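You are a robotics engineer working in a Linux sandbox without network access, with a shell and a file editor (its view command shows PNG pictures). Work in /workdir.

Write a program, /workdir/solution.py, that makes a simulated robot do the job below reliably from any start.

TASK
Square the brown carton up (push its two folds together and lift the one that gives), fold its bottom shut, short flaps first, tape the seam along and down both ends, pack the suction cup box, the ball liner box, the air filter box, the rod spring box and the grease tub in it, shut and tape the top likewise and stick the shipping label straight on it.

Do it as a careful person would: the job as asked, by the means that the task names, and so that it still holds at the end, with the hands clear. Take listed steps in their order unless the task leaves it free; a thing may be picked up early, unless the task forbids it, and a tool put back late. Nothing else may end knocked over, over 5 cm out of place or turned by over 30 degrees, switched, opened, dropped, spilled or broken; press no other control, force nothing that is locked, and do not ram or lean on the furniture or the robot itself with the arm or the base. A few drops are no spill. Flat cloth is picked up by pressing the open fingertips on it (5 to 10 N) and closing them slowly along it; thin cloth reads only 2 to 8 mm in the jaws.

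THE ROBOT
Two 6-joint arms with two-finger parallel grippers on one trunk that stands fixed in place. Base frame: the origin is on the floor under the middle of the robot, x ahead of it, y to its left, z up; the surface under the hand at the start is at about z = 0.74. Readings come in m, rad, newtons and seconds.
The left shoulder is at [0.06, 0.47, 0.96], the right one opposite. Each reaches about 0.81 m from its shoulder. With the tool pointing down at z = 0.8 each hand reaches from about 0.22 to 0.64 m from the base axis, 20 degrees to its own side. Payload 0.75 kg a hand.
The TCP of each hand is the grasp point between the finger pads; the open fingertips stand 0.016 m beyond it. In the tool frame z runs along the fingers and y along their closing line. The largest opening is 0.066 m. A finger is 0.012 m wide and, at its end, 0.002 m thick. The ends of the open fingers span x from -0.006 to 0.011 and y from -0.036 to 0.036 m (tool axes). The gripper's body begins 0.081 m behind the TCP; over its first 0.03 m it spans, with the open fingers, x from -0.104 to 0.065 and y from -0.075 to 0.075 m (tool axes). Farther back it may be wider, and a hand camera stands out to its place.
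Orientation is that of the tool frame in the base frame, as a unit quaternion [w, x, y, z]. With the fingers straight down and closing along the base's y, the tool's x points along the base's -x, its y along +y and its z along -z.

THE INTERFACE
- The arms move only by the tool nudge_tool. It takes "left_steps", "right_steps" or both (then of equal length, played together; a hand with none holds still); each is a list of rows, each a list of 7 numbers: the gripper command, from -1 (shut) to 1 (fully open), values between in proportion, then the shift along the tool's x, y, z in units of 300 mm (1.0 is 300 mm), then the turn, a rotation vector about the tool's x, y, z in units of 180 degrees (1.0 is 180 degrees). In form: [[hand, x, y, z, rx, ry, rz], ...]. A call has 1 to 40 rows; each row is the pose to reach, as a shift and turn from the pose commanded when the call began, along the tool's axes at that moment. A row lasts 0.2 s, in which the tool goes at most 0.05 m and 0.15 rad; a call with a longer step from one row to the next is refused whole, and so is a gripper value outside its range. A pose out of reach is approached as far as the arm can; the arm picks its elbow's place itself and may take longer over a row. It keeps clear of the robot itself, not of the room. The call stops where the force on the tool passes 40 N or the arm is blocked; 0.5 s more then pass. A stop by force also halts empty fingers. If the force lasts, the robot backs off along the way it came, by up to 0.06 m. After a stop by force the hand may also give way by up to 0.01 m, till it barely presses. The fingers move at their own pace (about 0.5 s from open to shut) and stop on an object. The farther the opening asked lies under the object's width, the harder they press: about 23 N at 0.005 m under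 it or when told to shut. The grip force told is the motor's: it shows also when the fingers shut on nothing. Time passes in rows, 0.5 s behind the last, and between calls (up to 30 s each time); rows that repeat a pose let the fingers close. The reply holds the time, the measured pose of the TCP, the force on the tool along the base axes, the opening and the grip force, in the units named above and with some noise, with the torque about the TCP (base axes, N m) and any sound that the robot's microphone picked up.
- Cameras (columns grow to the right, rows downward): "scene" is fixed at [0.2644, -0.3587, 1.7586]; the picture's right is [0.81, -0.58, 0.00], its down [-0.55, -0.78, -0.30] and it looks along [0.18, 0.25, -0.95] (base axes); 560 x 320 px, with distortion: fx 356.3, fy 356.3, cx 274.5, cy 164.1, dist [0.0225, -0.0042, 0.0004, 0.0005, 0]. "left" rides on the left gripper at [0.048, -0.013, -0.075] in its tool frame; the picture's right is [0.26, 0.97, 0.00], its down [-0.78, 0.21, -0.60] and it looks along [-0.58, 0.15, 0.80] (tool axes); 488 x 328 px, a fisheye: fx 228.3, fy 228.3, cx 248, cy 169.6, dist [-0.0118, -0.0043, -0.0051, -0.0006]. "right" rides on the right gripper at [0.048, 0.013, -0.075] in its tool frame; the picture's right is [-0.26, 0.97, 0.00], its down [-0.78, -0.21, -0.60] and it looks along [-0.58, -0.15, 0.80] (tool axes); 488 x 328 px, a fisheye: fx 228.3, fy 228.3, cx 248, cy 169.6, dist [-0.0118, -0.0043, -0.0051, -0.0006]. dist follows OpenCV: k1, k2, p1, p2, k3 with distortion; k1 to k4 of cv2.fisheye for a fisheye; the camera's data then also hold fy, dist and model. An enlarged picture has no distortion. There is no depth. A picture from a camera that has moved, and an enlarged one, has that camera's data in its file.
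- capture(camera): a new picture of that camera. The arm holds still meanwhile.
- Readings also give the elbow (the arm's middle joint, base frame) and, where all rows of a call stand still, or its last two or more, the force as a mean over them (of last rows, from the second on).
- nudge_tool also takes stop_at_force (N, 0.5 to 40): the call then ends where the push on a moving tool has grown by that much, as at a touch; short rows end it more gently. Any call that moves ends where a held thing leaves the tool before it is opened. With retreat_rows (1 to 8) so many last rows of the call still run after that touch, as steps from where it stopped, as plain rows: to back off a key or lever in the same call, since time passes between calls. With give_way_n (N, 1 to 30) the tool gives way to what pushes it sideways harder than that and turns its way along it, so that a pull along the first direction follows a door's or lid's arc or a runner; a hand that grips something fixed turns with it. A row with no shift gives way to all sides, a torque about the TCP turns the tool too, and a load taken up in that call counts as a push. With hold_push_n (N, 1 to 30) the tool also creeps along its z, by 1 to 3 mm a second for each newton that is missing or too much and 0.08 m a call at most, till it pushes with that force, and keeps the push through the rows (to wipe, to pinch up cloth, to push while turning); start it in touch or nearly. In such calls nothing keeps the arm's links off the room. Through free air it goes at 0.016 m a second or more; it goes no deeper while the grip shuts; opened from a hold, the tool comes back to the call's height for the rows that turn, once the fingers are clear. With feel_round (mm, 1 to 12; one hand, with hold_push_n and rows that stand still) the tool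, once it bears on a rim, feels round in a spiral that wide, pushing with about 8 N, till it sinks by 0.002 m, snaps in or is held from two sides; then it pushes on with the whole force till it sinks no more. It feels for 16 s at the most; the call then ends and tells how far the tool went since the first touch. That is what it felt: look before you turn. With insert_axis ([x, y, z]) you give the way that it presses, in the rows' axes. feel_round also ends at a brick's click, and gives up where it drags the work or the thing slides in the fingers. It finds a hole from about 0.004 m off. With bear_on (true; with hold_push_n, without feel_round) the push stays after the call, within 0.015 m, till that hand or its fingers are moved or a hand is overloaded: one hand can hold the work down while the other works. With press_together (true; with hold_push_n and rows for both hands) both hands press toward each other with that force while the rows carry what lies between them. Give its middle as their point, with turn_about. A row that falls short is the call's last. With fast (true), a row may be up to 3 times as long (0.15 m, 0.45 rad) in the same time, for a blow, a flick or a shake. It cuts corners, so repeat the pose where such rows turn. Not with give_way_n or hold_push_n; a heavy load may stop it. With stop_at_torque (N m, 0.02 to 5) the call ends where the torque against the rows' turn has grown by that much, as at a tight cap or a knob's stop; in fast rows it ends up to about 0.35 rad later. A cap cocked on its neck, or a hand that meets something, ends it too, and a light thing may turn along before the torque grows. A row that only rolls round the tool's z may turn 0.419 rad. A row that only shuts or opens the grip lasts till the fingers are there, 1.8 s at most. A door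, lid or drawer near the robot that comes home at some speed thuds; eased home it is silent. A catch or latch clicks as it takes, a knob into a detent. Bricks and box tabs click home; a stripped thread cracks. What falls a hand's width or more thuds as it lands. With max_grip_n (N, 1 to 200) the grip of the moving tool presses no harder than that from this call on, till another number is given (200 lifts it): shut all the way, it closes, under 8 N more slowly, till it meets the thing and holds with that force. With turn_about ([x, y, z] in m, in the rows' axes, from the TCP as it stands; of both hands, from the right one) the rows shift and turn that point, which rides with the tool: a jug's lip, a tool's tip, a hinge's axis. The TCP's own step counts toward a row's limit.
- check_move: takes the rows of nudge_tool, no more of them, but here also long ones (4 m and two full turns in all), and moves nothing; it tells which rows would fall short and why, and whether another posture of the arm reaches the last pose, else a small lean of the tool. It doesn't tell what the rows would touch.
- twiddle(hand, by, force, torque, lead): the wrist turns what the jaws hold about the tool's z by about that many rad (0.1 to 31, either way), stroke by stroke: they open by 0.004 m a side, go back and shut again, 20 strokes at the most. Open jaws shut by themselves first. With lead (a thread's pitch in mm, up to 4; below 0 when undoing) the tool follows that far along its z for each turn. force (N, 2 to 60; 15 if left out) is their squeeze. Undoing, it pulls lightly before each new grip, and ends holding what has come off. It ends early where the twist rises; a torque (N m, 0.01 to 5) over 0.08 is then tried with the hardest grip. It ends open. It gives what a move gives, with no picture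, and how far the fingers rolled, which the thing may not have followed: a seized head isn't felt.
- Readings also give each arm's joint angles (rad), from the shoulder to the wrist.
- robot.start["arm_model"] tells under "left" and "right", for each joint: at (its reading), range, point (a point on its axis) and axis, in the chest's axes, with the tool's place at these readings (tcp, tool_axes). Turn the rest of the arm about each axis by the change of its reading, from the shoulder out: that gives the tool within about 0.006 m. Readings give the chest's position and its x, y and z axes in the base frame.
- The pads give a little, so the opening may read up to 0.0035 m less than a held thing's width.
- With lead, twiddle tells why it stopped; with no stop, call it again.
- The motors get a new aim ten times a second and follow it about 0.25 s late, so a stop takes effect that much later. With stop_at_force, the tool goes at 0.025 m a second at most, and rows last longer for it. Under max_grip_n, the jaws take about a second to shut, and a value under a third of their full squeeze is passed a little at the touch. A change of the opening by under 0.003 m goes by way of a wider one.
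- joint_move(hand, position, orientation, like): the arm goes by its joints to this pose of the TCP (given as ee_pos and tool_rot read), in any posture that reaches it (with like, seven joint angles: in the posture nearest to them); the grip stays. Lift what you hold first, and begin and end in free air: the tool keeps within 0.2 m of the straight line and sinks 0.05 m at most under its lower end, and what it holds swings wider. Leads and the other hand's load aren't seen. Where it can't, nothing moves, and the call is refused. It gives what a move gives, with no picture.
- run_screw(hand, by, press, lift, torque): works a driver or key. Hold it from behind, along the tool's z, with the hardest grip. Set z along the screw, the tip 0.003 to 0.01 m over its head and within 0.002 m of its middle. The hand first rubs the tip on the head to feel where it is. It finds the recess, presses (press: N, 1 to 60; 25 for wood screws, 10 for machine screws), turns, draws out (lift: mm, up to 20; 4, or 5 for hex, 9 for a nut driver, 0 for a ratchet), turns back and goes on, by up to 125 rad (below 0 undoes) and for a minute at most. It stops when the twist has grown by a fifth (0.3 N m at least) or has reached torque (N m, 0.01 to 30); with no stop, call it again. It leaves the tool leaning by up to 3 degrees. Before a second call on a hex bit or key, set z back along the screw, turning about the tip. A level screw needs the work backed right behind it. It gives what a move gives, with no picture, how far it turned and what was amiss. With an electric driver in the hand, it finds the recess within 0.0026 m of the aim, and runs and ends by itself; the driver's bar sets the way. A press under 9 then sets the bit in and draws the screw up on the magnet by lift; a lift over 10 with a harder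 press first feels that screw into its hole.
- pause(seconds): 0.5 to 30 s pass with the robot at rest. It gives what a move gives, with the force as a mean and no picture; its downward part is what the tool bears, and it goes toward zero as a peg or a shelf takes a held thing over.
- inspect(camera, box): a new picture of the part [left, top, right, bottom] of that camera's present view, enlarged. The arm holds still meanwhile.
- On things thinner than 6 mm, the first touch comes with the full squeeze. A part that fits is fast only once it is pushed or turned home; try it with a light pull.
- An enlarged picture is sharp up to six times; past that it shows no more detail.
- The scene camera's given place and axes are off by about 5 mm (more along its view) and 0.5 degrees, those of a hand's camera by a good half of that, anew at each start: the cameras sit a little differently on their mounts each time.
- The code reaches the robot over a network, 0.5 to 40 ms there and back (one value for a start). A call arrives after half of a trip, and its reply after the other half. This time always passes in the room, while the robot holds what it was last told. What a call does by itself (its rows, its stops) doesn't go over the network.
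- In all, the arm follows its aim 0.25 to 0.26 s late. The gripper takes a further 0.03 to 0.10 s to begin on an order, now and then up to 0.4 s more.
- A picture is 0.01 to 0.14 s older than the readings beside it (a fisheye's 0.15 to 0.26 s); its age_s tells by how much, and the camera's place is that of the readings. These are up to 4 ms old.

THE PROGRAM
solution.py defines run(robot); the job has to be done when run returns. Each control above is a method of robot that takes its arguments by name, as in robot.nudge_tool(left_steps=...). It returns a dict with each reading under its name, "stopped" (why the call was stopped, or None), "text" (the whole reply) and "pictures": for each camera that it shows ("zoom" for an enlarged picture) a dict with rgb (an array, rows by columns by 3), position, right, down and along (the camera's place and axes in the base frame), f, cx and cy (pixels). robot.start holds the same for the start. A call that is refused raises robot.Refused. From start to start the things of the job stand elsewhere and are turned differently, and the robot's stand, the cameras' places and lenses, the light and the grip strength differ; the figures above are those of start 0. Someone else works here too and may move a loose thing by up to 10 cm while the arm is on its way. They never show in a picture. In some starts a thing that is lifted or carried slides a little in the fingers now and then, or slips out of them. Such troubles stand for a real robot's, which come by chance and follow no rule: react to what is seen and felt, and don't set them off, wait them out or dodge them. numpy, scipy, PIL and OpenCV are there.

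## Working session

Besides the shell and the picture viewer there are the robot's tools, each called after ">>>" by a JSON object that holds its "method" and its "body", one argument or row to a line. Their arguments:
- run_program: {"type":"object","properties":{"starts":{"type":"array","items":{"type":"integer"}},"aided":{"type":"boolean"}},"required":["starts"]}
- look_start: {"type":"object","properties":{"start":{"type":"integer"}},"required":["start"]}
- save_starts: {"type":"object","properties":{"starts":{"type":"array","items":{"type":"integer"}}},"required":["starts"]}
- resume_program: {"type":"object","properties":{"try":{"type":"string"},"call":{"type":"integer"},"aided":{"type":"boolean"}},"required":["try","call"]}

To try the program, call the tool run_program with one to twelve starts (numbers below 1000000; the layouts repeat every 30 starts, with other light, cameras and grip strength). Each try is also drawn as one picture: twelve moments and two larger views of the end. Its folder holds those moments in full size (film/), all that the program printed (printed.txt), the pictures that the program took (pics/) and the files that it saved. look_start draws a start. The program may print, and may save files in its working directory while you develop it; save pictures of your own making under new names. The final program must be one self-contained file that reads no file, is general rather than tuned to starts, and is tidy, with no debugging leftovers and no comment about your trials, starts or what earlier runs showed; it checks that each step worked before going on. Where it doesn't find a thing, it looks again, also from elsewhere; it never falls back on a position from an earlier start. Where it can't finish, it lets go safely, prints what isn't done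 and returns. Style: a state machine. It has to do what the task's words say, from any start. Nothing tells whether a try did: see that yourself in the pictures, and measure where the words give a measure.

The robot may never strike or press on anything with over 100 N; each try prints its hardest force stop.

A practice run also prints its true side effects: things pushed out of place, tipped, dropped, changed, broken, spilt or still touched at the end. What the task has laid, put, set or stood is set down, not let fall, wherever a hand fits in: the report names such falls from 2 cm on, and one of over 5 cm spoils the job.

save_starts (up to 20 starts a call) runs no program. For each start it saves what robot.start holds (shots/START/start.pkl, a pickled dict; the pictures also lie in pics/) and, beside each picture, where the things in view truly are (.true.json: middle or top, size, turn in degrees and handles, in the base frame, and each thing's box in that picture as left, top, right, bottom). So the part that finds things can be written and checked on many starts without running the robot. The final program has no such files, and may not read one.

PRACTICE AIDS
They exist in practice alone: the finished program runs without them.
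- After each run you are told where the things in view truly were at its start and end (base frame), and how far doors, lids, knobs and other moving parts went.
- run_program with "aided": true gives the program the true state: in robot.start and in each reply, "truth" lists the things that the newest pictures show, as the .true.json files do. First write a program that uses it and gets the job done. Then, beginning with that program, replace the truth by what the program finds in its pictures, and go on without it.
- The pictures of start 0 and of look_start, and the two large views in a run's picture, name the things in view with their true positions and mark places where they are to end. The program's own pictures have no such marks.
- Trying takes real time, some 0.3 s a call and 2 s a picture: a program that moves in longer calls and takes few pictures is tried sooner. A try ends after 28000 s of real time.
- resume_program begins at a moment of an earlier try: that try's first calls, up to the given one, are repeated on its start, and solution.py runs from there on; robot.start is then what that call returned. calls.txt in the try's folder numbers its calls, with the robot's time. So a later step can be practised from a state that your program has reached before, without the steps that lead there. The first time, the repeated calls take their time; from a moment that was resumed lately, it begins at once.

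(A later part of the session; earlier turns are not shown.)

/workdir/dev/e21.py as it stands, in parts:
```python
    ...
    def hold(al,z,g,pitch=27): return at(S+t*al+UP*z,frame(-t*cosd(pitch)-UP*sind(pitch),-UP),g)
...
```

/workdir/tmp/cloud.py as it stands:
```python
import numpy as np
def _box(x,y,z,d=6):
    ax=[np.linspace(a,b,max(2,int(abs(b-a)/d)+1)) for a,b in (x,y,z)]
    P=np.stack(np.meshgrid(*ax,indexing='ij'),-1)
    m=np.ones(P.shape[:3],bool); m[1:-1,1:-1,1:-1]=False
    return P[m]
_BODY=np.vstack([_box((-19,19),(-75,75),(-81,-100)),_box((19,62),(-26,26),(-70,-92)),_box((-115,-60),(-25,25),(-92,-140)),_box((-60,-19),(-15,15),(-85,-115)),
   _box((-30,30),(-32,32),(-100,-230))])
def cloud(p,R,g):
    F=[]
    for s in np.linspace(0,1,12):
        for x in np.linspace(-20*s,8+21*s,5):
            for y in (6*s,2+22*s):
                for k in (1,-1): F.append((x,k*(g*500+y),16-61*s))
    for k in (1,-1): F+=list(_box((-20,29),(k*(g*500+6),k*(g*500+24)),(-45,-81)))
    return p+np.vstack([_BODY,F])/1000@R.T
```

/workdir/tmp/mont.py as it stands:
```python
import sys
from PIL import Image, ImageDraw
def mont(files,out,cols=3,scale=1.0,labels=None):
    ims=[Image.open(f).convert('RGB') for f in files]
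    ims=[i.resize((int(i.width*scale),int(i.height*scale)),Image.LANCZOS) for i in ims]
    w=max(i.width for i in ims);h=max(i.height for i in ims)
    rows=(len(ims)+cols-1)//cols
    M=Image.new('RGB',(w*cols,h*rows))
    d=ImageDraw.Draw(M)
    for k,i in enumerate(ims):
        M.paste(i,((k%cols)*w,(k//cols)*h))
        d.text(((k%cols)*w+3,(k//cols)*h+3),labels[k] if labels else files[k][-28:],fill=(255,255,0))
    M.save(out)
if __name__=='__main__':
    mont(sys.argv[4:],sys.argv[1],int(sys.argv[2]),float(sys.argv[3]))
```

```bash
cd /workdir; cat dev/s5.py dev/s6.py dev/gunx.py dev/e20.py dev/e21.py; cat dev/r.sh tmp/dry.py tmp/z.sh tmp/o.sh
```

```text
def shell(x,y,z,d=0.007):
    ax=[np.linspace(a/1000,b/1000,max(2,int(abs(b-a)/1000/d)+1)) for a,b in (x,y,z)]
    P=np.stack(np.meshgrid(*ax,indexing='ij'),-1)
    m=np.ones(P.shape[:3],bool); m[1:-1,1:-1,1:-1]=False
    return P[m]
BODY=np.vstack([shell((-19,19),(-75,75),(-81,-100),0.01),shell((19,62),(-26,26),(-70,-92),0.01),shell((-115,-60),(-25,25),(-92,-140),0.012),shell((-60,-19),(-15,15),(-85,-115),0.015),shell((-30,30),(-32,32),(-100,-230),0.02)])
FINGER=np.vstack([np.array([(x,y,16-61*s) for s in np.linspace(0,1,8) for x in np.linspace(-20*s,8+21*s,3) for y in (6*s,2+22*s)])/1000,shell((-20,29),(6,24),(-45,-81),0.012)])
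def hand_points(p,R,g):
    F=FINGER+V(0,g/2,0)
    return p+np.vstack([BODY,F,F*V(1,-1,1)])@R.T
def clearance(P,boxes):
    m=1
    for c,R,h in boxes:
        q=np.abs((P-c)@R)-h
        m=min(m,(np.linalg.norm(np.maximum(q,0),axis=1)+np.minimum(q.max(1),0)).min())
    return m
def carton_boxes(c,t,zc,la=63,sa=0):
    F=np.column_stack([t,-np.cross(t,UP),UP]); B=[]
    for s in (1,-1):
        B.append((V(s*HL,0,zc-0.05),np.eye(3),V(.002,.083,.052))); B.append((V(0,s*HW,zc-0.05),np.eye(3),V(.118,.002,.052)))
        R=rot(V(1,0,0),-s*la); B.append((V(0,s*HW,zc)+R@V(0,0,.04),R,V(.115,.002,.04)))
        R=rot(V(0,1,0),s*sa); B.append((V(s*HL,0,zc-.003)+R@V(0,0,.04),R,V(.002,.078,.04)))
    return [(c+F@p,F@R,h) for p,R,h in B]
GOODS=[('suction cup box',V(55,55,40),(-72,3,0,22,0)),('ball liner box',V(60,40,30),(60,-27,180,18,10)),('air filter box',V(62,42,40),(-3,29,0,-6,10)),
       ('rod spring box',V(62,40,28),(71,26,180,20,-10)),('grease tub',V(51,51,38),(-8,-28,0,-20,-10))]
def held(c,yaw,size,ly,lx,rise=0.0):
    R=rotz(yaw)@rot(V(1,0,0),lx)@rot(V(0,1,0),ly)@DOWN
    return c*V(1,1,0)+UP*(c[2]+size[2]/2+rise),R
def ease(a,p,R,branch=1):
    qs=[q for q in a.kin.solutions(p,R) if q[4]*branch>0.3]
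    if not qs: return None
    q=qs[0]; return min(q[2]-0.45,2.8-abs(q[3]),2.8-abs(q[5]),abs(q[4])-0.3,0.6)
def arm_points(a,q,g,load=None):
    p,R,pts,_=a.kin.chain(q)
    P=[hand_points(p,R,g)[::2]]+[pts[2]+(pts[4]-pts[2])*f+0.035*np.vstack([np.eye(3),-np.eye(3)]) for f in np.linspace(0,1,6)]
    if load is not None: P.append(p+load@R.T)
    return np.vstack(P)
def travel(b,h,p,R,boxes,load=None,branch=1):
    a=b.arm[h]; q0=a.qd; q1=[q for q in a.kin.solutions(p,R) if q[4]*branch>0][0]
    room=lambda q: clearance(arm_points(a,q,a.grip,load),boxes)
    need=max(0.002,min(0.025,room(q0)-0.004,room(q1)-0.004)); e=V(0,1,0,0,0,0)
    def free(u,v): n=int(np.abs(u-v).max()/0.06)+2; return all(room(u+(v-u)*f)>need for f in np.linspace(0,1,n))
    for d0,d1 in sorted(((x,y) for x in (0,0.15,0.3,0.5,0.7) for y in (0,0.15,0.3,0.5,0.7)),key=sum):
        way=[q0]+[q0-e*d0]*(d0>0)+[q1-e*d1]*(d1>0)+[q1]
        if all(free(u,v) for u,v in zip(way,way[1:])): break
    else: raise Trouble('no way')
    for q in way[1:]: b.jump(h,*a.kin.fk(q),np.sign(q[4]))
def pack(b,c,t,zc,items,fixed):
    b.jump('left',V(0.3,0.3,1.0),tilted(V(-1,1,0),10,V(-1,1,0)))
    yaw0=math.degrees(math.atan2(t[1],t[0])); F=rotz(yaw0)
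    for k,(name,size,(x,y,dy,ly,lx)) in enumerate(GOODS):
        size=size/1000; ic,iyaw=items.pop(name)
        solid=[(c+UP*0.83,F,V(0.12,0.085,0.096))]+[(c+UP*0.81,F,V(0.12,0.157,0.07))]
        others=[(p,rotz(w),dict((g[0],g[1]) for g in GOODS)[n]/2000) for n,(p,w) in items.items()]+fixed+carton_boxes(c,t,zc)
        turns=range(0,360,20) if k==4 else range(0,360,90) if k==0 else (0,180)
        g=min(OPEN,size[1]+0.02)
        def best(h,ic,iyaw,lys,lxs,turns=turns):
            out=[]
            for w in turns:
                for a in lys:
                    for e in lxs:
                        p,R=held(ic,iyaw+w,size,a,e,-0.002)
                        s=[ease(b.arm[h],p+UP*z,R) for z in (0,0.08)]
                        if None in s or min(s)<0: continue
                        cl=clearance(hand_points(p,R,g),others)
                        if cl>0.003: out.append((min(cl,0.02)*50+min(s)-abs(a)/100-abs(e)/30,iyaw+w,a,e))
            return max(out) if out else None
        def take(h,p,R):
            travel(b,h,p+UP*0.08,R,solid+others+[(ic,rotz(iyaw),size/2)]); b.move(**{h:[(p+UP*0.06,R,g),(p+UP*0.02,R)]}); b.settle(h); b.move(**{h:(p,R)},speed=0.05,hold=1); say(b,'at '+name,h)
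            b.grip(h,0,4); b.move(**{h:(p+UP*0.07,R)},speed=0.1); say(b,'lifted',h)
        direct=best('right',ic,iyaw,[ly],[0])
        if not direct:
            s,w,a,e=best('left',ic,iyaw,range(-30,31,10),(0,-15,15)); print('left',name,s,w,a,e)
            out=[]
            for X in np.arange(0.28,0.5,0.03):
                for Y in np.arange(-0.04,0.12,0.03):
                    rc=V(X,Y,ic[2])
                    if clearance(rc[None],others)<0.05: continue
                    for w2 in range(0,360,30):
                        l=best('left',rc,w2,[a],[e],[0]); r=l and best('right',rc,w2,[ly],[0],turns if k<4 else range(0,360,60))
                        if r: out.append((min(l[0],r[0]),X,Y,w2,r))
            s,X,Y,w2,direct=max(out); print('relay',s,X,Y,w2,direct)
            take('left',*held(ic,w,size,a,e,-0.002)); ic=V(X,Y,ic[2])
            p,R=held(ic,w2,size,a,e,-0.002)
            b.glide('left',p+UP*0.07,R); b.move(left=(p+UP*0.01,R),speed=0.08); b.settle('left'); b.move(left=(p,R),speed=0.03,hold=1); b.grip('left',g); b.move(left=(p+UP*0.1,R))
            travel(b,'left',V(0.3,0.3,1.0),tilted(V(-1,1,0),10,V(-1,1,0)),solid+others)
            tt=truth(shot(b,ic),name); print('   relayed',tt['centre'],tt['yaw'],tt['tilt'],'aimed',ic); ic=V(*tt['centre'])
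        s,w,a,e=direct
        take('right',*held(ic,w,size,a,e,-0.002))
        load=shell(*[(-x*500,x*500) for x in size],0.02)+V(0,0,0.02)
        pc=c+F@V(x/1000,y/1000,0)+UP*(0.749+size[2]/2)
        p,R=held(pc,yaw0+dy,size,ly,lx,-0.002+abs(sind(lx))*size[1]/2+0.002)
        travel(b,'right',p*V(1,1,0)+UP*0.985,R,solid+others,load); b.move(right=(p+UP*0.08,R)); b.settle('right'); b.move(right=(p+UP*0.03,R),speed=0.06); say(b,'in','right')
        b.move(right=(p,R),speed=0.03,hold=1); say(b,'down','right'); b.grip('right',min(OPEN,size[1]+0.008)); b.move(right=(p*V(1,1,0)+UP*0.985,R),speed=0.1)
        travel(b,'right',V(0.3,-0.40,1.05),tilted(V(-1,0,0),0,V(-1,0,0)),solid+others)
        r=look(b,half=60,pat='xx'); tt=truth(r,name); k2=T(r,'inside')
        print('   packed',np.round((V(*tt['centre'])-c)@F*1000),tt['yaw']-yaw0,tt['tilt'],'carton',k2 and (k2['top'],k2['yaw']))
        ck(b,c=c,t=t)

def return_flap(b,c,t,zc,a0,c1,t1):
    def pose(c,t,ang,g,back=0.0,press=0.0):
        m=np.cross(t,UP); Q=rot(t,ang)
        return at(c-m*HW+UP*(zc-press)+Q@(UP*(0.045+back)-t*back*0.4),Q@tilted(-t,25,t),g)
    p,R,g=pose(c,t,a0,0.05,0.07); b.jump('right',p+UP*0.04,R); b.move(right=[(p,R,g),pose(c,t,a0,0.05)],speed=0.06,hold=1); b.grip('right',0,4); say(b,'pinch','right'); look(b)
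    b.move(right=[pose(c,t,a,0,0,0.003) for a in np.linspace(a0,48,10)],speed=0.06,turn=0.5,hold=1); say(b,'48','right'); look(b)
    b.move(right=[pose(c,t,a,0,0,0.001) for a in (30,15,0)],speed=0.06,turn=0.5)
    ang=math.degrees(math.atan2(np.cross(t,t1)[2],t@t1))
    b.move(right=[pose(c+(c1-c)*f,rotz(ang*f)@t,0,0) for f in np.linspace(0,1,5)],speed=0.06,hold=1); say(b,'dragged','right')
    b.grip('right',0.04); b.move(right=pose(c1,t1,0,0.04,0.08)); b.jump('right',V(0.3,-0.40,1.05),tilted(V(-1,0,0),0,V(-1,0,0)))
    return look(b)
def fold_short(b,c,t,zr):
    def pose(side,ang,r=0.05,out=0.0):
        o=t*side
        hinge=c+UP*zr+o*0.1135
        along=UP*cosd(ang)-o*sind(ang); normal=o*cosd(ang)+UP*sind(ang)
        m=np.cross(t,UP); z=-unit(UP+o*math.tan(math.radians(np.interp(ang,[0,90,135],[35,30,28] if side>0 else [22,15,12])))-m*(0.12 if side>0 else 0.22))
        R=frame(z,np.cross(z,-m))
        return at(hinge+m*0.015+along*r+normal*(0.005+out),R,0.0)
    for h,s in (('left',1),('right',-1)):
        p,R,g=pose(s,0,0.06,0.02); b.jump(h,p+UP*0.04,R)
    b.move(left=pose(1,0,0.06,0.02),right=pose(-1,0,0.06,0.02)); say(b,'outside')
    def rr(t): return np.interp(t,[0,90,140],[0.06,0.055,0.06])
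    for angs in ((0,15,30,45,60,75,90),(105,120,135)):
        b.move(left=[pose(1,t,rr(t)) for t in angs],right=[pose(-1,t,rr(t)) for t in angs],speed=0.05,hold=1); say(b,f'{angs[-1]}'); look(b,pat='top')
    b.move(left=[pose(1,t,0.045) for t in (110,85,60)],right=[pose(-1,t,0.045) for t in (110,85,60)],speed=0.04)
    (pl,Rl),(pr,Rr)=b.arm['left'].goal,b.arm['right'].goal
    b.move(left=(pl+UP*0.06+t*0.1,Rl),right=(pr+UP*0.09-t*0.02,Rr))
    b.jump('right',V(0.3,-0.40,1.05),tilted(V(-1,0,0),0,V(-1,0,0)))
    return look(b)
def where(r,c,t):
    k=T(r,'inside')
    if not k: print('   no inside'); return c,t
    print('   inside',k['top'],k['yaw']); return V(*k['top'][:2],0),axis_t(-k['yaw']%180)

def gather(b,c,t,zc):
    m=np.cross(t,UP)
    def pose(side,ang,r,gap=0.0):
        o=m*side
        R=tilted(unit(o*0.35+t),np.interp(ang,[-50,30],[66,55]),t) if side>0 else tilted(o,np.interp(ang,[-60,0],[28,22]),o)
        return at(flap_point(c+t*(0.085 if side>0 else 0.065),o,HW,zc,ang,r,gap),R,0.0 if side>0 else OPEN)
    for h,s in (('left',1),('right',-1)):
        p,R,g=pose(s,-85,0.105); b.jump(h,p+UP*0.10,R)
    b.move(left=pose(1,-85,0.105),right=pose(-1,-85,0.105),speed=0.08); say(b,'outside')
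    for angs in ((-80,-65,-50),(-35,-20,-5),(10,25),(45,)):
        rr=lambda a: np.interp(a,[-80,-50,0],[0.08,0.065,0.055])
        b.move(left=[pose(1,a,rr(a)) for a in angs],right=[pose(-1,a,rr(a)) for a in angs],speed=0.04,hold=1); say(b,f'{angs[-1]}'); look(b,pat='top',half=65)
    b.move(left=[pose(1,a,0.055) for a in (25,0,-25)],right=[pose(-1,a,0.055) for a in (25,0,-25)],speed=0.04)
    (pl,Rl),(pr,Rr)=b.arm['left'].goal,b.arm['right'].goal
    b.move(left=(pl+UP*0.10+V(0,0.12,0),Rl),right=(pr+UP*0.10,Rr)); b.jump('right',V(0.3,-0.40,1.05),tilted(V(-1,0,0),0,V(-1,0,0))); return look(b)
def gun_pick(b):
    G=V(0.434,-0.486,0.769); u=rotz(10)@V(1,0,0); v=np.cross(UP,u)
    k=[t for t in shot(b,G)['truth'] if 'gun' in t['name']]; print(k)
    if k: G=V(*k[0]['centre']); u=rotz(k[0]['yaw'])@V(1,0,0); v=np.cross(UP,u)
    RC=G+u*0.034+v*0.0077
    R=tilted(-u,10,u); p=RC-u*0.08-v*0.027; p[2]=0.769
    b.jump('right',p+UP*0.14,R)
    b.move(right=[(p+UP*0.08,R,0.05),(p+UP*0.02,R)]); b.move(right=(p,R),speed=0.04); b.settle('right'); say(b,'at','right')
    b.grip('right',0.0,4); say(b,'grip','right')
    F=RC+u*0.118-v*0.027; F[2]=0.743
    def arc(a): return (F+rot(v,a)@(p-F),rotz(a/4)@tilted(-u,max(0,10-a/3),u))
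    b.move(right=[arc(a) for a in (10,20,30,40,50,60)],speed=0.08,hold=1); say(b,'arc','right')
    b.move(right=(V(0.42,-0.46,1.10),rotz(40)@tilted(-u,0,u)),speed=0.1); say(b,'up','right')
def tape(b,c,t,zc):
    m=np.cross(t,UP); E,r=0.1185,0.0123
    def roller(al,z,g,y=0): return gun_pose(c+t*al+m*y+UP*(zc+z),gun_axes(t,g))
    def go(tag,keys,speed=0.02,pic=True):
        b.move(right=[roller(*x) for x in keys],speed=speed,turn=0.4,hold=1); gunsay(b,c,t,zc,tag,pic=pic,P=c+UP*zc)
    b.glide('right',*roller(-0.17,0.06,10),turn=0.5); b.settle('right')
    go('beside',[(-0.17,0.02,18),(-0.16,-0.058,12)],speed=0.1)
    go('on',[(-E-r+0.035,-0.058,12,0.004)],speed=0.04)
    go('far',[(-E-r+0.035,-0.04,18,0.004),(-E-r+0.035,-0.004,18,0.004)],speed=0.012)
    go('edge',[(-E-r+0.02,0.002,16),(-E+0.004,r-0.008,13),(-E+0.02,r-0.008,12)],speed=0.012)
    go('top',[(-0.04,r-0.008,12)])
    d=m*cosd(40)+t*sind(40); Rh=tilted(d,55,d)
    def hold(h): return at(c+t*0.0+m*0.05+UP*(zc+h),Rh,0.0)
    p,R=b.arm['left'].goal
    b.move(left=[(p+UP*0.05,R),(p+UP*0.08+t*0.05+m*0.12,R)],speed=0.08)
    b.jump('left',*above(hold(0.05),0.03)[:2]); b.move(left=hold(0.02)); b.move(left=hold(-0.025),speed=0.03,hold=1)
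    go('top2',[(0.04,r-0.008,28),(E-0.005,r-0.008,46)])
    go('past',[(E+0.01,r-0.008,50),(E+0.04,0.004,70),(E+0.038,-0.003,82)],speed=0.03)
    go('on',[(E+r-0.02,-0.003,82)],speed=0.03)
    go('near',[(E+r-0.02,-0.058,82)],speed=0.012)
    go('off',[(E+r+0.008,-0.058,82),(E+0.035,0.0,70),(E+0.04,0.06,55)],speed=0.05)
    go('up',[(0,0.13,20),(-0.15,0.15,10)],speed=0.1)
def gunsay(b,c,t,zc,tag,half=60,P=None,pic=True):
    say(b,tag,'right')
    p,R=b.arm['right'].pose
    m=np.cross(t,UP); G=R@frame(V(sind(DROOP),0,-cosd(DROOP)),V(0,-1,0)).T; r=p-G@GRIP_IN_GUN-c
    print('     roller',np.round(V(r@t,r@m,r[2]-zc)*1000),'T',b.arm['right'].torque,end=' ')
    if pic:
        x=shot(b,c+UP*0.93 if P is None else P,half)
        for k in x['truth']:
            if k['name']=='brown carton inside': print('carton',k['top'],k['yaw'],end=' ')
            if 'gun' in k['name']: print('gun in tool',np.round(R.T@(V(*k['centre'])-p),3),k['yaw'],k['tilt'],end=' ')
    print([l for l in b.last['text'].split('\n') if 'sound' in l or 'hear' in l])
def gun_back(b):
    G=V(0.434,-0.486,0.769); u=rotz(10)@V(1,0,0); v=np.cross(UP,u)
    RC=G+u*0.034+v*0.0077
    R=tilted(-u,10,u); p=RC-u*0.08-v*0.027; p[2]=0.769
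    b.glide('right',V(0.42,-0.46,1.10),rotz(40)@tilted(-u,0,u))
    F=RC+u*0.118-v*0.027; F[2]=0.743
    def arc(a): return (F+rot(v,a)@(p-F),rotz(max(0,a-40)/2)@tilted(-u,10,u))
    b.move(right=arc(50)); b.move(right=[arc(k) for k in (45,40,30,20,10,5,0)],speed=0.06,hold=1)
    b.grip('right',0.05); b.move(right=(p+UP*0.15,R))
def see_far(b,c,t,zc):
    m=np.cross(t,UP); P=c-t*0.1185+UP*(zc-0.03)
    b.jump('right',V(0.4,-0.40,1.0),tilted(V(-1,0,0),0,V(-1,0,0))); b.grip('right',OPEN)
    b.jump('right',*view(b,'right',P-t*0.07-m*0.14+UP*0.12,P))
    zoom(b,'right',P,70)
def see_near(b,c,t,zc):
    m=np.cross(t,UP); P=c+t*0.1185+UP*(zc-0.03)
    p,R=b.arm['left'].goal
    b.move(left=(p+UP*0.1,R,OPEN))
    b.jump('left',*view(b,'left',P+t*0.12+m*0.05+UP*0.12,P))
    zoom(b,'left',P,70)
def run(robot):
    quiet(); b,x=resume(robot,'059',580)
    a=b.arm['right']; p0,R0=a.cmd
    for X,Y in ((0.10,-0.15),(0.16,-0.15),(0.19,-0.15),(0.22,-0.15),(0.0,0.0)):
        rows=[[1,*(R0.T@(V(X,Y,z)-p0)/0.3).tolist(),0,0,0] for z in np.r_[1.0,np.arange(0.90,0.76,-0.01)]]
        print(X,Y,b.robot.check_move(right_steps=rows)['text'][:230].replace('\n',' '))
    P=V(0.533,0.14,0.815); d=V(1,0,0)
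    def hold(P,d,pitch,g): return at(P,frame(d*cosd(pitch)-UP*sind(pitch),-UP),g)
    def lk(P=P,h=45):
        r=shot(b,P,h); print('   ',[t for t in r['truth'] if 'shipping' in t['name']])
        zoom(b,'right',P,50)
    b.jump('right',*view(b,'right',V(0.50,-0.17,0.97),V(0.5,0.1,0.85)))
    p,R,g=hold(P-d*0.05+UP*0.01,d,25,0.03); b.jump('left',p+UP*0.15,R,-1); b.move(left=(p,R,g)); b.settle('left')
    b.move(left=hold(P+d*0.012,d,25,0.03),speed=0.04); b.settle('left'); say(b,'at','left'); lk(); b.robot.capture(camera='left')
    b.grip('left',0,4); say(b,'grip','left'); lk()
    ck(b)
    b.move(left=hold(P-d*0.04+UP*0.01,d,25,0),speed=0.03,hold=1); say(b,'pull','left'); lk()
    b.move(left=hold(P-d*0.11+UP*0.03,d,25,0),speed=0.04,hold=1); say(b,'pull','left'); lk(P-d*0.05)
    b.move(left=hold(P-d*0.11+UP*0.15,d,25,0),speed=0.08,hold=1); say(b,'up','left'); lk(P-d*0.05+UP*0.1); b.robot.capture(camera='left')
    ck(b)
def run(robot):
    quiet(); b,x=resume(robot,'060',614)
    c,t=V(0.343,-0.045,0),axis_t(76); m=np.cross(t,UP); zc=0.846
    S=c+m*0.038+UP*zc
    def hold(al,z,g,pitch=27): return at(S+t*al+UP*z,frame(-t*cosd(pitch)-UP*sind(pitch),-UP),g)
    def lk(tag,side=False):
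        r=shot(b,S,45); k=[k for k in r['truth'] if 'shipping' in k['name']]
        print('   ',tag,[(np.round([(V(*k['centre'])-c)@t*1000,(V(*k['centre'])-c)@m*1000]),k['centre'][2],k['yaw'],k['tilt'],k['foot_top_z']) for k in k],[l for l in b.last['text'].split('\n') if 'heard' in l])
        if side: zoom(b,'right',S,50)
    b.jump('right',V(0.35,-0.35,1.05),tilted(V(-1,0,0),0,V(-1,0,0)))
    b.jump('right',*view(b,'right',S+V(0.0,-0.2,0.16),S))
    b.glide('left',*hold(0.024,0.11,0)[:2]); b.move(left=hold(0.024,0.075,0)); b.settle('left'); say(b,'over','left'); lk('over',True)
    b.move(left=[hold(0.026,0.058,0),hold(0.037,0.035,0)],speed=0.03,hold=1); lk('touch',True)
    b.move(left=[hold(0.043,0.013,0)],speed=0.03,hold=1); say(b,'laid','left'); lk('laid',True)
    ck(b)
    R=tilted(-t,15,-t)
    def tips(al,z): return at(S+t*al+UP*z,R,0.04)
    b.jump('right',*tips(-0.04,0.08)[:2]); b.move(right=tips(-0.04,0.02)); b.move(right=tips(-0.04,-0.008),speed=0.03,hold=1); say(b,'press','right')
    b.move(right=tips(0.0,-0.008),speed=0.03,hold=1); say(b,'wipe','right'); lk('wiped')
    b.move(left=hold(0.043,0.015,0.008),hold=2); b.move(left=hold(0.075,0.025,0.008),speed=0.03,hold=1); lk('let go')
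    b.move(left=hold(0.13,0.10,0.008)); lk('away')
    b.move(right=tips(0.05,-0.008),speed=0.03,hold=1); say(b,'wipe','right'); b.move(right=tips(0.05,0.08))
    b.jump('right',*view(b,'right',S+V(0.0,-0.2,0.12),S)); lk('end',True)
#!/bin/bash
cd /workdir; dev/run.sh dev/s1.py dev/s2.py dev/s3.py dev/s4.py dev/gunx.py dev/s5.py dev/s6.py "$@"
"""kinematic dry run: python3 tmp/dry.py  (uses solution.py, a perfect fake robot)"""
import sys,pickle,os,builtins
os.makedirs('/workdir/tmp/dry_start9',exist_ok=True); os.chdir('/workdir/tmp/dry_start9')
G={'__name__':'<run_path>'}; exec(compile(open('/workdir/solution.py').read(),'solution.py','exec'),G)
import numpy as np
sys.path.insert(0,'/workdir/tmp')
from cloud import cloud
from scipy.spatial import cKDTree
st=pickle.load(open('/workdir/shots/9/start.pkl','rb'))
class Fake:
    start=st; Refused=Exception
    def __getattr__(s,n): return lambda **k: dict(stopped=None,truth=[],pictures=st['pictures'],text='')
def take(s,r):
    s.last=r; return r
G['Bot'].take=take
G['Arm'].pose=property(lambda s:s.goal)
def say(b,tag,*hs):
    a,c=b.arm['left'],b.arm['right']
    hl,hr=cloud(*a.goal,a.grip),cloud(*c.goal,c.grip)
    print(tag,'L',np.round(a.qd,2),'R',np.round(c.qd,2),'zmin',np.round([hl[:,2].min(),hr[:,2].min()],3),'gap',round(cKDTree(hl).query(hr)[0].min(),3))
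G['say']=say; G['look']=lambda b,*a,**k: dict(truth=[]); G['ck']=lambda *a,**k:None; G['gunsay']=lambda b,c,t,zc,tag,**k:say(b,tag); G['zoom']=G['gun']=lambda *a,**k:None
G['quiet']=lambda:None; G['rejoin']=lambda r,a,b,c:G['resume'](r,a,b); G['Bot'].settle=lambda *a:None
G['shot']=lambda *a,**k:dict(truth=[]); G['truth']=lambda r,n:dict(centre=[0.33,0.02,0.76],yaw=0,tilt=0); G['T']=lambda *a:None
G['carton_now']=lambda b:(np.array([0.41,-0.115,0]),-36)
G['run'](Fake())
#!/bin/bash
# montage of the last run's pictures: z.sh pattern cols scale
cd /workdir; d=$(ls -dt runs/*|head -1); rm -f tmp/a.png; python3 tmp/mont.py tmp/a.png ${2:-3} ${3:-1.0} $(ls $d/pics/*.png | grep -v 000_ | tail -${4:-12} | grep -E "${1:-zoom}")
#!/bin/bash
cd /workdir; d=$(ls -dt runs/*|head -1); cut -c1-${1:-170} $d/out.txt
```

```bash
cd /workdir; sed -i 's/R=tilted(-t,15,-t)/R=tilted(-t,25,-t)/; s/b.move(right=tips(0.0,-0.008)/b.move(right=tips(-0.005,-0.008)/; s/hold(0.13,0.10,0.008)/hold(0.13,0.16,0.008)/' dev/e21.py; dev/r.sh dev/e21.py; python3 tmp/dry.py
```

```text
built
over L [ 0.83  0.4   1.87 -1.21 -0.47  2.5 ] R [0.3  0.27 2.15 1.53 1.09 0.53] zmin [0.898 0.857] gap 0.156
    over [] []
    touch [] []
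laid L [ 0.8   0.51  1.96 -0.94 -0.58  2.17] R [0.3  0.27 2.15 1.53 1.09 0.53] zmin [0.836 0.857] gap 0.187
    laid [] []
press L [ 0.8   0.51  1.96 -0.94 -0.58  2.17] R [ 0.72  0.55  1.54  0.5   0.9  -1.37] zmin [0.836 0.836] gap 0.075
wipe L [ 0.8   0.51  1.96 -0.94 -0.58  2.17] R [ 0.79  0.6   1.45  0.47  0.91 -1.29] zmin [0.836 0.836] gap 0.042
    wiped [] []
    let go [] []
    away [] []
wipe L [ 0.66 -0.01  2.13 -1.61 -0.58  2.84] R [ 0.88  0.7   1.26  0.43  0.95 -1.15] zmin [0.983 0.836] gap 0.024
    end [] []
```

>>> {"method": "resume_program", "body": {
  "try": "060_start9",
  "call": 614,
  "aided": true
}}

```text
start 9: the program ran to its end; ended at 925 s after 34 calls; force stops 0; side effects: none; picture: runs/061_start9/film.png
truly, at the start (base frame, m): suction cup box middle [0.324, 0.103, 0.76], turned -176.0 degrees; brown carton inside top [0.365, -0.095, 0.823], turned -90.0 degrees; ball liner box middle [0.295, 0.19, 0.755], turned -90.0 degrees; air filter box middle [0.44, 0.096, 0.76], turned 127.0 degrees; rod spring box middle [0.471, 0.218, 0.754], turned 67.0 degrees; grease tub middle [0.386, 0.185, 0.759], turned -86.0 degrees; shipping label middle [0.59, 0.14, 0.815], turned -90.0 degrees; brown carton front bottom flap middle [0.319, -0.095, 0.742], turned to 0.0 degrees (shut 90.0, open 0.0); brown carton left bottom flap middle [0.323, -0.06, 0.748], turned to 0.0 degrees (shut 90.0, open 0.0); brown carton back bottom flap middle [0.319, -0.255, 0.751], turned to 0.0 degrees (shut 90.0, open 0.0); brown carton left wall middle [0.41, -0.06, 0.748], turned to 2.0 degrees (shut 90.0, open 0.0); brown carton back wall middle [0.41, -0.255, 0.751], turned to 178.0 degrees (shut 90.0, open 0.0); brown carton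 left top flap middle [0.497, -0.06, 0.748], turned to 0.0 degrees (shut 90.0, open 0.0); brown carton front top flap middle [0.501, -0.095, 0.742], turned to 0.0 degrees (shut 90.0, open 0.0); brown carton back top flap middle [0.501, -0.255, 0.751], turned to 0.0 degrees (shut 90.0, open 0.0); folded teal t-shirt middle [0.386, 0.41, 0.791], turned -90.0 degrees
truly, at the end (base frame, m): brown carton middle [0.414, 0.007, 0.792], turned -76.0 degrees; air filter box middle [0.277, 0.135, 0.76], turned -36.0 degrees; shipping label middle [0.372, 0.005, 0.846], turned -165.0 degrees; brown carton right top flap middle [0.355, -0.084, 0.839], turned to 89.7 degrees (shut 90.0, open 0.0); brown carton right wall middle [0.363, -0.124, 0.792], turned to 91.9 degrees (shut 90.0, open 0.0); brown carton front top flap middle [0.375, -0.003, 0.843], turned to 90.0 degrees (shut 90.0, open 0.0); brown carton left top flap middle [0.314, 0.063, 0.839], turned to 89.7 degrees (shut 90.0, open 0.0); brown carton back top flap middle [0.294, -0.018, 0.844], turned to 88.7 degrees (shut 90.0, open 0.0); brown carton back wall middle [0.254, -0.028, 0.793], turned to 88.1 degrees (shut 90.0, open 0.0); brown carton left wall middle [0.305, 0.103, 0.792], turned to 91.9 degrees (shut 90.0, open 0.0); red tape gun middle [0.431, -0.499, 0.769], turned 20.0 degrees; label feeder middle [0.616, 0.14, 0.777], turned -90.0 degrees; folded teal t-shirt middle [0.386, 0.41, 0.791], turned -90.0 degrees; folded teal t-shirt middle [0.387, 0.405, 0.771], turned -89.0 degrees; folded teal t-shirt middle [0.385, 0.412, 0.75], turned -91.0 degrees; carton leaflet middle [0.789, -0.195, 0.873], turned -90.0 degrees
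truly, parts that move: brown carton front bottom flap turns from 90 (shut) to 0 (open) degrees: 0 at the start, 0 to 0 on the way, 0 at the end; brown carton left bottom flap turns from 90 (shut) to 0 (open) degrees: 0 at the start, 0 to 0 on the way, 0 at the end; brown carton back bottom flap turns from 90 (shut) to 0 (open) degrees: 0 at the start, 0 to 0 on the way, 0 at the end; brown carton left wall turns from 90 (shut) to 0 (open) degrees: 2 at the start, 2 to 91.9 on the way, 91.9 at the end; brown carton back wall turns from 90 (shut) to 0 (open) degrees: 178 at the start, 88.1 to 178 on the way, 88.1 at the end; brown carton left top flap turns from 90 (shut) to 0 (open) degrees: 0 at the start, 0 to 89.8 on the way, 89.7 at the end; brown carton front top flap turns from 90 (shut) to 0 (open) degrees: 0 at the start, 0 to 90 on the way, 90 at the end; brown carton back top flap turns from 90 (shut) to 0 (open) degrees: 0 at the start, 0 to 88.8 on the way, 88.7 at the end
```

```bash
cd /workdir; tmp/o.sh; tmp/z.sh zoom 4 0.7 14
```

```text
#620 over l p [0.375 0.002 0.926] err [ 0.6  0.1 -2.4] [ 0.1 -0.2 -0.1] F [ 1. -1.  1.] w 0.0003 
    over [(array([-3., 40.]), 0.889, -166.0, 41, [0.854, 0.924])] []
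    touch [(array([ 4., 39.]), 0.867, -166.0, 23, [0.845, 0.889])] []
#628 laid l p [0.37  0.02  0.867] err [-0.2 -0.3  1. ] [-0.   0.1  0. ] F [ 0. -2.  2.] w 0.0003 
    laid [(array([ 7., 40.]), 0.856, -165.0, 3, [0.845, 0.866])] []
CHECKPOINT 631
#635 press r p [ 0.392 -0.076  0.863] err [1.8 1.8 8.8] [ 0.7 -0.6 -0.2] F [ 0. -2. 10.] w 0.0401 
#636 wipe r p [ 0.396 -0.051  0.863] err [14.2 -7.6  9.1] [ 0.5 -0.7 -1.4] F [-2. -9.  8.] w 0.0397 
    wiped [(array([ 9., 41.]), 0.854, -166.0, 0, [0.845, 0.863])] []
    let go [(array([11., 41.]), 0.847, -166.0, 0, [0.845, 0.849])] []
    away [(array([11., 41.]), 0.847, -166.0, 0, [0.845, 0.848])] []
#643 wipe r p [0.379 0.006 0.863] err [10.3 -3.9  9.1] [ 0.9 -0.8 -0.9] F [-4. -8.  5.] w 0.0397 
    end [(array([41., 40.]), 0.846, -165.0, 0, [0.845, 0.847])] []
```

View /workdir/tmp/a.png

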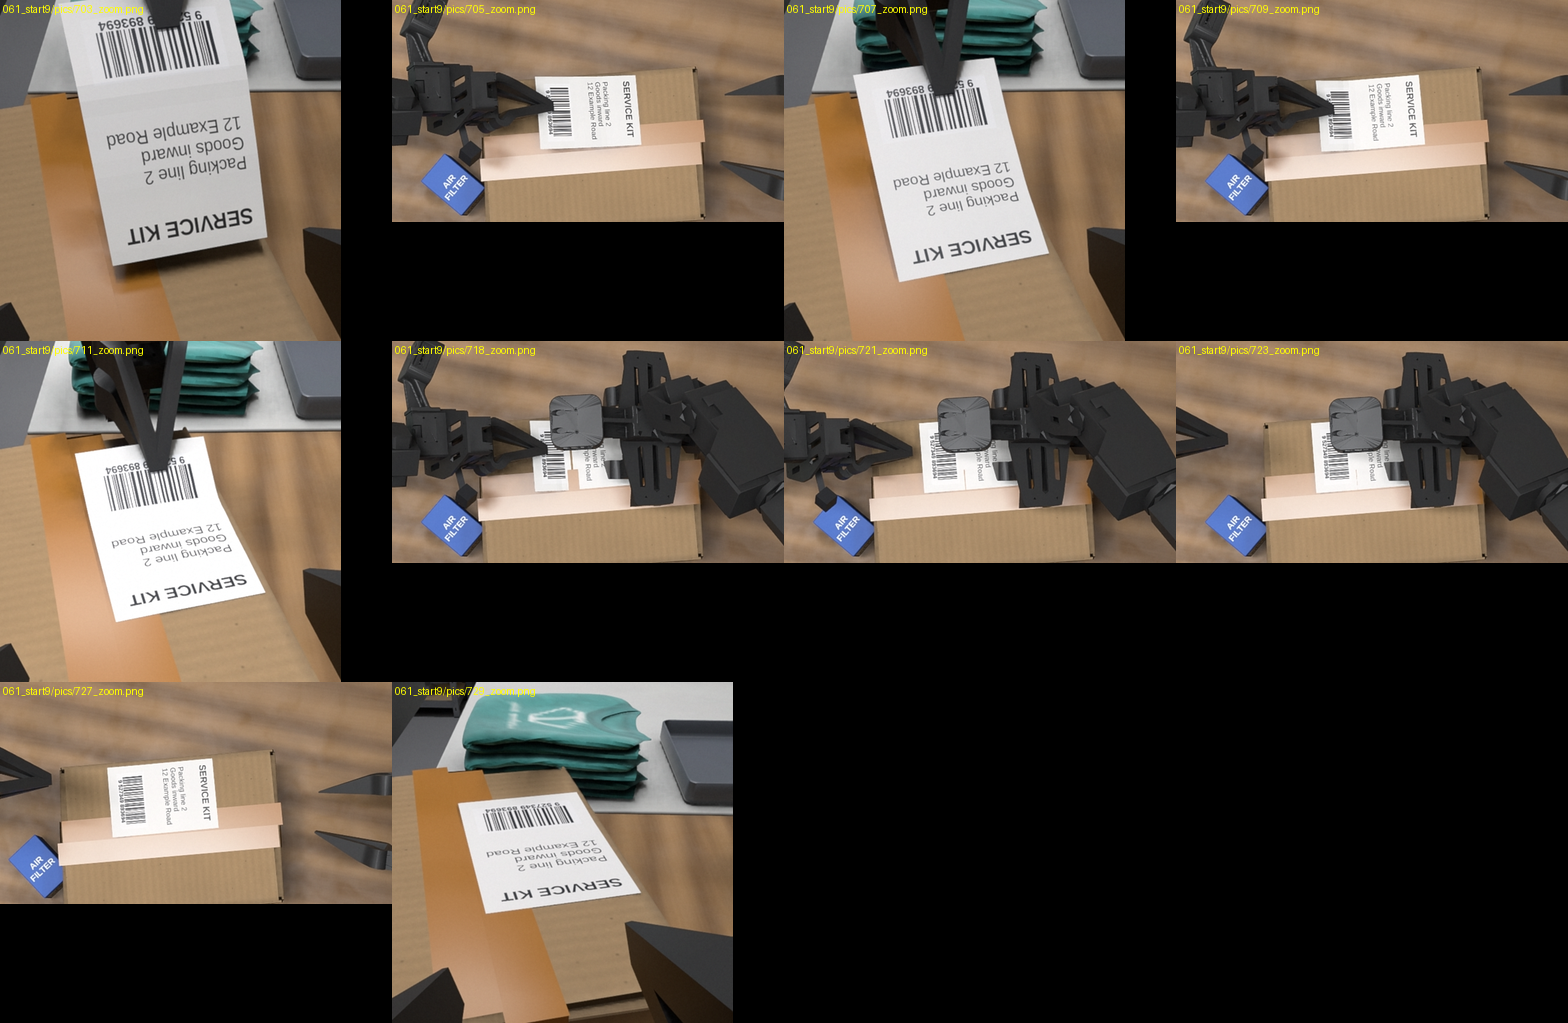

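```bash
cd /workdir
cat tmp/plan.py tmp/tr.py; python3 tmp/plan.py $(seq 0 29); ls -t tmp | head -5
```

```text
import sys,pickle,json; sys.path.insert(0,'dev')
from base import *
ims=[]
for s in map(int,sys.argv[1:]):
    st=pickle.load(open(f'shots/{s}/start.pkl','rb')); c=st['pictures']['scene']
    xs=np.arange(0.85,0.15,-0.003); ys=np.arange(0.42,-0.72,-0.003)
    P=np.stack(np.broadcast_arrays(xs[:,None],ys[None,:],0.75),-1)
    uv=project(c,P).astype(np.float32)
    im=cv2.remap(c['rgb'][...,::-1].copy(),uv[...,0],uv[...,1],cv2.INTER_LINEAR)
    for x in np.arange(0.2,0.9,0.1):
        for y in np.arange(-0.7,0.45,0.1):
            cv2.circle(im,(int((0.42-y)/0.003),int((0.85-x)/0.003)),2 if abs(y)<0.01 or abs(x-0.5)<0.01 else 1,(255,255,0),-1)
    cv2.putText(im,str(s),(5,20),0,0.7,(0,0,255),2)
    ims.append(im)
while len(ims)%4: ims.append(ims[0]*0)
cv2.imwrite('tmp/a.png',np.vstack([np.hstack(ims[i:i+4]) for i in range(0,len(ims),4)]))
import json
def things(s):
    g={}
    for c in ('scene','left','right'):
        d=json.load(open(f'/workdir/shots/{s}/pics/000_{c}.true.json'))
        d=d if isinstance(d,list) else d.get('things',d)
        for t in d: g.setdefault(t['name'],t)
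    return g
if __name__=='__main__':
  for s in range(30):
    g=things(s)
    def f(n):
        t=g.get(n)
        if not t: return '     -      '
        p=t.get('centre') or t.get('top')
        return f"{p[0]*100:3.0f},{p[1]*100:3.0f},{t.get('yaw',0):4.0f}"
    print(f'{s:2d}',' |'.join(f(n) for n in ('brown carton inside','suction cup box','ball liner box','air filter box','rod spring box','grease tub','shipping label')), [f(n) for n in g if 'gun' in n])
a.png
dry.py
pack2.py
pack.py
cloud.py
```

```bash
cd /workdir; cat tmp/dense.py tmp/fit.py; cat tmp/util.py; ls runs/010_start9 runs/010_start9/pics | head -60
```

```text
from util import *
from base import *
from scipy.optimize import least_squares
RES=0.002
X0,X1,Y0,Y1=0.15,0.80,-0.68,0.32
xs=np.arange(X1,X0,-RES); ys=np.arange(Y1,Y0,-RES)
GX,GY=np.meshgrid(xs,ys,indexing='ij')
def adj(c,x):
    R=rmat(x[:3]); d=dict(c); d['position']=c['position']+x[3:6]
    for k in('right','down','along'): d[k]=R@c[k]
    return d
def rect(cen,size,yaw,m=0):
    a=math.radians(yaw); dx,dy=GX-cen[0],GY-cen[1]
    return (abs(dx*np.cos(a)+dy*np.sin(a))<size[0]/2+m)&(abs(-dx*np.sin(a)+dy*np.cos(a))<size[1]/2+m)
def heights(L):
    th={}
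    for n,k,r in L:
        for t in r.get('truth',[]): th[t['name']]=t
    H=np.full(GX.shape,0.74); bad=np.zeros(GX.shape,bool)
    c=th['brown carton']; a=math.radians(c['yaw']); cen=V(*c['centre'])+0.08*V(np.cos(a),np.sin(a),0)
    H[rect(cen,[0.39,0.264],c['yaw'],0.004)]=0.7505
    for n,t in th.items():
        if n.endswith('box'): H[rect(t['centre'],t['size'],t['yaw'],0.003)]=t['foot_top_z'][1]
        if n=='grease tub': H[np.hypot(GX-t['centre'][0],GY-t['centre'][1])<0.028]=0.778
        if n=='label feeder': H[rect(t['centre'],t['size'],t['yaw'],0.002)]=0.8145
        if n=='shipping label': H[rect(t['centre'],t['size'],t['yaw'],0.002)]=0.8145
        if n=='red tape gun':
            m=rect(t['centre'],t['size'],t['yaw'],0.01); H[m]=0.798; bad|=m
    sh=th['folded teal t-shirt']['centre']; ox,oy=round((sh[0]-0.386)/0.05)*0.05,round((sh[1]-0.36)/0.05)*0.05
    bad|=(GX<0.235+ox)|(GY>0.225+oy)|(GY<-0.64+oy)|((GX>0.62+ox)&(GY<0.02+oy))
    return H,bad,th
def visible(H,pos):
    ok=np.ones(H.shape,bool)
    for dz in np.arange(0.012,0.08,0.005):
        s=dz/(pos[2]-H)
        i=((X1-(GX+(pos[0]-GX)*s))/RES).round().astype(int).clip(0,H.shape[0]-1); j=((Y1-(GY+(pos[1]-GY)*s))/RES).round().astype(int).clip(0,H.shape[1]-1)
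        ok&=H[i,j]<H+dz
    return ok
def sample(c,P,mask):
    uv=project(c,P).astype(np.float32)
    im=cv2.remap(c['f32'],uv[...,0],uv[...,1],cv2.INTER_LINEAR)
    mk=cv2.remap(mask,uv[...,0],uv[...,1],cv2.INTER_NEAREST)>0
    return im,mk&((P-c['position'])@c['along']>0.01)
def norm(im,m,s):
    w=m.astype(np.float32)[...,None]
    def bl(a,s): return cv2.GaussianBlur(a*w,(0,0),s)/(cv2.GaussianBlur(w,(0,0),s)[...,None]+1e-4)
    d=bl(im,s)-bl(im,3*s)
    return d/np.sqrt(bl((d*d).mean(2,keepdims=True).repeat(3,2),4*s)+0.015**2)
def align(c,P,H,ref,refm,mask,x0=None):
    x=np.zeros(6) if x0 is None else x0.copy()
    vis=visible(H,c['position'])
    d=P-c['position']; vis&=-d[...,2]/np.linalg.norm(d,axis=-1)>0.4
    for s in (10,10,10,6,6,6,3,3,3,1.5,1.5,1.5,1.5):
        cc=adj(c,x); im,m=sample(cc,P,mask); m&=refm&vis
        a,b=norm(im,m,s),norm(ref,m,s)
        g=(a+b)/2; gx=-np.gradient(g,axis=0)/RES; gy=-np.gradient(g,axis=1)/RES
        mm=cv2.erode(m.astype(np.uint8),np.ones((3,3)))>0
        st=max(1,int(s/1.5)); sub=np.zeros_like(mm); sub[::st,::st]=True; mm&=sub
        d=(P-cc['position'])[mm]
        # displacement of the sampled ground point
        J=[]
        for k in range(6):
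            e=np.eye(3)[k%3]; mv=np.cross(e,d) if k<3 else np.broadcast_to(e,d.shape)
            mv=mv-d*(mv[:,2]/d[:,2])[:,None]
            J.append((gx[mm]*mv[:,:1]+gy[mm]*mv[:,1:2]).ravel())
        J=np.array(J).T; r=(a-b)[mm].ravel()
        w=1/(1+(cv2.GaussianBlur(((a-b)**2).mean(2),(0,0),2*s)[mm].repeat(3))/0.3)**2
        A=J.T@(J*w[:,None])*0.1; pr=np.diag([1/0.1**2]*3+[1/0.015**2]*3)
        dx=np.linalg.solve(A+pr,J.T@(w*r)*0.1-pr@x)
        x=np.r_[rvec(rmat(dx[:3])@rmat(x[:3])),x[3:]+dx[3:]]
    return x,np.corrcoef(a[mm].ravel(),b[mm].ravel())[0,1],np.linalg.inv(A+pr),a,b,m
if __name__=='__main__':
    d=sys.argv[1]
    L=load('/workdir/runs/'+d); st,pics=pickle.load(open(f'feat_{d}.pkl','rb'))
    H,bad,th=heights(L); P=np.stack([GX,GY,H],-1)
    for c in pics: c['f32']=np.log(c['rgb'].astype(np.float32)+15)
    ref=np.zeros(P.shape,np.float32); refm=np.zeros(H.shape,bool)
    for c in pics[:9]:
        c['f32']=cv2.GaussianBlur(c['f32'],(0,0),1.0)
        m=np.zeros(c['rgb'].shape[:2],np.uint8); m[1:-1,1:-1]=1
        im,m=sample(c,P,m)
        o=m&refm
        if o.sum()>50: im+=np.median(ref[o]-im[o],axis=0)
        ref[m]=im[m]; refm|=m
    refm&=~bad&visible(H,pics[0]['position'])
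    FM={}
    for h in('left','right'):
        g=np.percentile(np.array([c['rgb'].max(2) for c in pics if c['hand']==h]),80,axis=0)
        FM[h]=(cv2.dilate((g<110).astype(np.uint8),np.ones((7,7)))==0).astype(np.uint8)
    prev={}
    for i,c in enumerate(pics[9:]):
        h=c['hand']
        x,cc,C,a,b,m=align(c,P,H,ref,refm,FM[h])
        c['x'],c['cc'],c['C']=x,cc,C
        print(i,h[0],np.round(np.degrees(c['R'].T@x[:3]),1),np.round(1000*x[3:]),round(cc,2),np.round(c['q'],1),np.round(np.degrees(np.sqrt(np.diag(C)[:3])).max(),2))
        if i==1: cv2.imwrite('a.png',np.hstack([(k*m[...,None]*50+128).clip(0,255)[...,::-1] for k in (a,b)]+[np.exp(ref)[...,::-1]*refm[...,None]]))
    pickle.dump((st,[{k:v for k,v in c.items() if k not in('rgb','f32','de')} for c in pics]),open(f'al_{d}.pkl','wb'))
from util import *
from base import *
from scipy.optimize import least_squares
def grav(kin,q):
    p,R,pts,axs=kin.chain(q)
    ms=[(0.8,pts[1]+0.7*(pts[2]-pts[1]),1),(0.33,pts[2]+0.55*(pts[3]-pts[2]),2),(0.4,pts[3]+0.5*(pts[4]-pts[3]),3),(0.1,pts[5]*0.5+pts[4]*0.5,4),(0.55,p-R@V(0.008,0,0.115),5)]
    tau=np.zeros(6)
    for m,c,l in ms:
        for j in range(l+1): tau[j]+=np.cross(c-pts[j],V(0,0,-9.81*m))@axs[j]
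    return tau
for d in ('010_start9','010_start1'):
    st,pics=pickle.load(open(f'al_{d}.pkl','rb'))
    kin={h:Kin(st['arm_model'][h],V(0,0,0.96)) for h in('left','right')}
    P=[c for c in pics[9:] if c['cc']>0.6]
    for c in P:
        c['tau']=grav(kin[c['hand']],c['q']); c['J']=kin[c['hand']].chain(c['q'])
        C=c['C']*4+np.diag([0.0015**2]*3+[0.0007**2]*3); c['W']=np.linalg.cholesky(np.linalg.inv(C)).T
    e=np.array([np.r_[c['J'][0]-c['p']] for c in P]); print('fk-read',np.abs(e).max(0))
    for mode in ('off','off+comp','off+comp+play'):
        def pred(x,c):
            o=x[6:30] if c['hand']=='left' else x[30:54]
            dq=o[:6].copy()
            if 'comp' in mode: dq+=o[12:18]*c['tau']
            if 'play' in mode: dq+=o[18:24]*np.tanh(c['tau']/0.05)
            _,_,pts,axs=c['J']
            w=dq@axs+c['R']@o[6:9]+x[:3]
            t=(np.cross(axs,c['position']-pts)*dq[:,None]).sum(0)+c['R']@o[9:12]+x[3:6]+np.cross(x[:3],c['position']-V(0.4,-0.1,0.74))
            return np.r_[w,t]
        sig=np.r_[[0.01]*3,[0.012]*3,np.tile(np.r_[[0.04]*6,[0.005]*3,[0.003]*3,[0.005,0.005,0.01,0.05,0.05,0.05],[0.02]*6],2)]
        def res(x): return np.r_[np.concatenate([c['W']@(pred(x,c)-c['x']) for c in P]),x/sig]
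        o=least_squares(res,np.zeros(54),loss='soft_l1'); x=o.x
        print(d,mode,'cost',round(o.cost,1),'scene',np.round(np.degrees(x[:3]),2),np.round(x[3:6]*1000,1))
        for h,oo in(('left',x[6:30]),('right',x[30:54])):
            E=np.array([pred(x,c)-c['x'] for c in P if c['hand']==h and np.degrees(np.sqrt(np.diag(c['C'])[:3])).max()<0.25])
            print('  ',h[0],'off',np.round(np.degrees(oo[:6]),1),'mount',np.round(np.degrees(oo[6:9]),1),np.round(oo[9:12]*1e3),'comp',np.round(np.degrees(oo[12:18]),1) if 'comp' in mode else '','play',np.round(np.degrees(oo[18:]),1) if 'play' in mode else '','rms',np.round(np.degrees(E[:,:3].std(0)),2),np.round(E[:,3:].std(0)*1000,1))
print(np.round(np.array([c['tau'] for c in P[:6]]),2))
import sys,pickle,glob,os
sys.path.insert(0,'/workdir/dev'); sys.path.insert(0,'/workdir/tmp')
def rundir(n=None):
    if n is None: return sorted(glob.glob('/workdir/runs/*'),key=lambda d:(int(os.path.basename(d).split('_')[0]),d))[-1]
    return glob.glob(f'/workdir/runs/{int(n):03d}_*')[0] if str(n).isdigit() else n
def load(n=None):
    out=[]
    with open(rundir(n)+'/log.pkl','rb') as f:
        while True:
            try: out.append(pickle.load(f))
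            except Exception: break
    return out
runs/010_start9:
calls.txt
film
film.png
log.pkl
pics
printed.txt
solution.py

runs/010_start9/pics:
000_left.json
000_left.png
000_right.json
000_right.png
000_scene.json
000_scene.png
003_scene.json
003_scene.png
004_zoom.json
004_zoom.png
005_zoom.json
005_zoom.png
006_zoom.json
006_zoom.png
007_zoom.json
007_zoom.png
008_zoom.json
008_zoom.png
009_zoom.json
009_zoom.png
010_zoom.json
010_zoom.png
011_zoom.json
011_zoom.png
012_zoom.json
012_zoom.png
015_right.json
015_right.png
019_right.json
019_right.png
022_right.json
022_right.png
026_right.json
026_right.png
029_right.json
029_right.png
033_right.json
033_right.png
036_right.json
036_right.png
040_right.json
040_right.png
043_right.json
043_right.png
047_right.json
047_right.png
050_right.json
050_right.png
054_right.json
054_right.png
```

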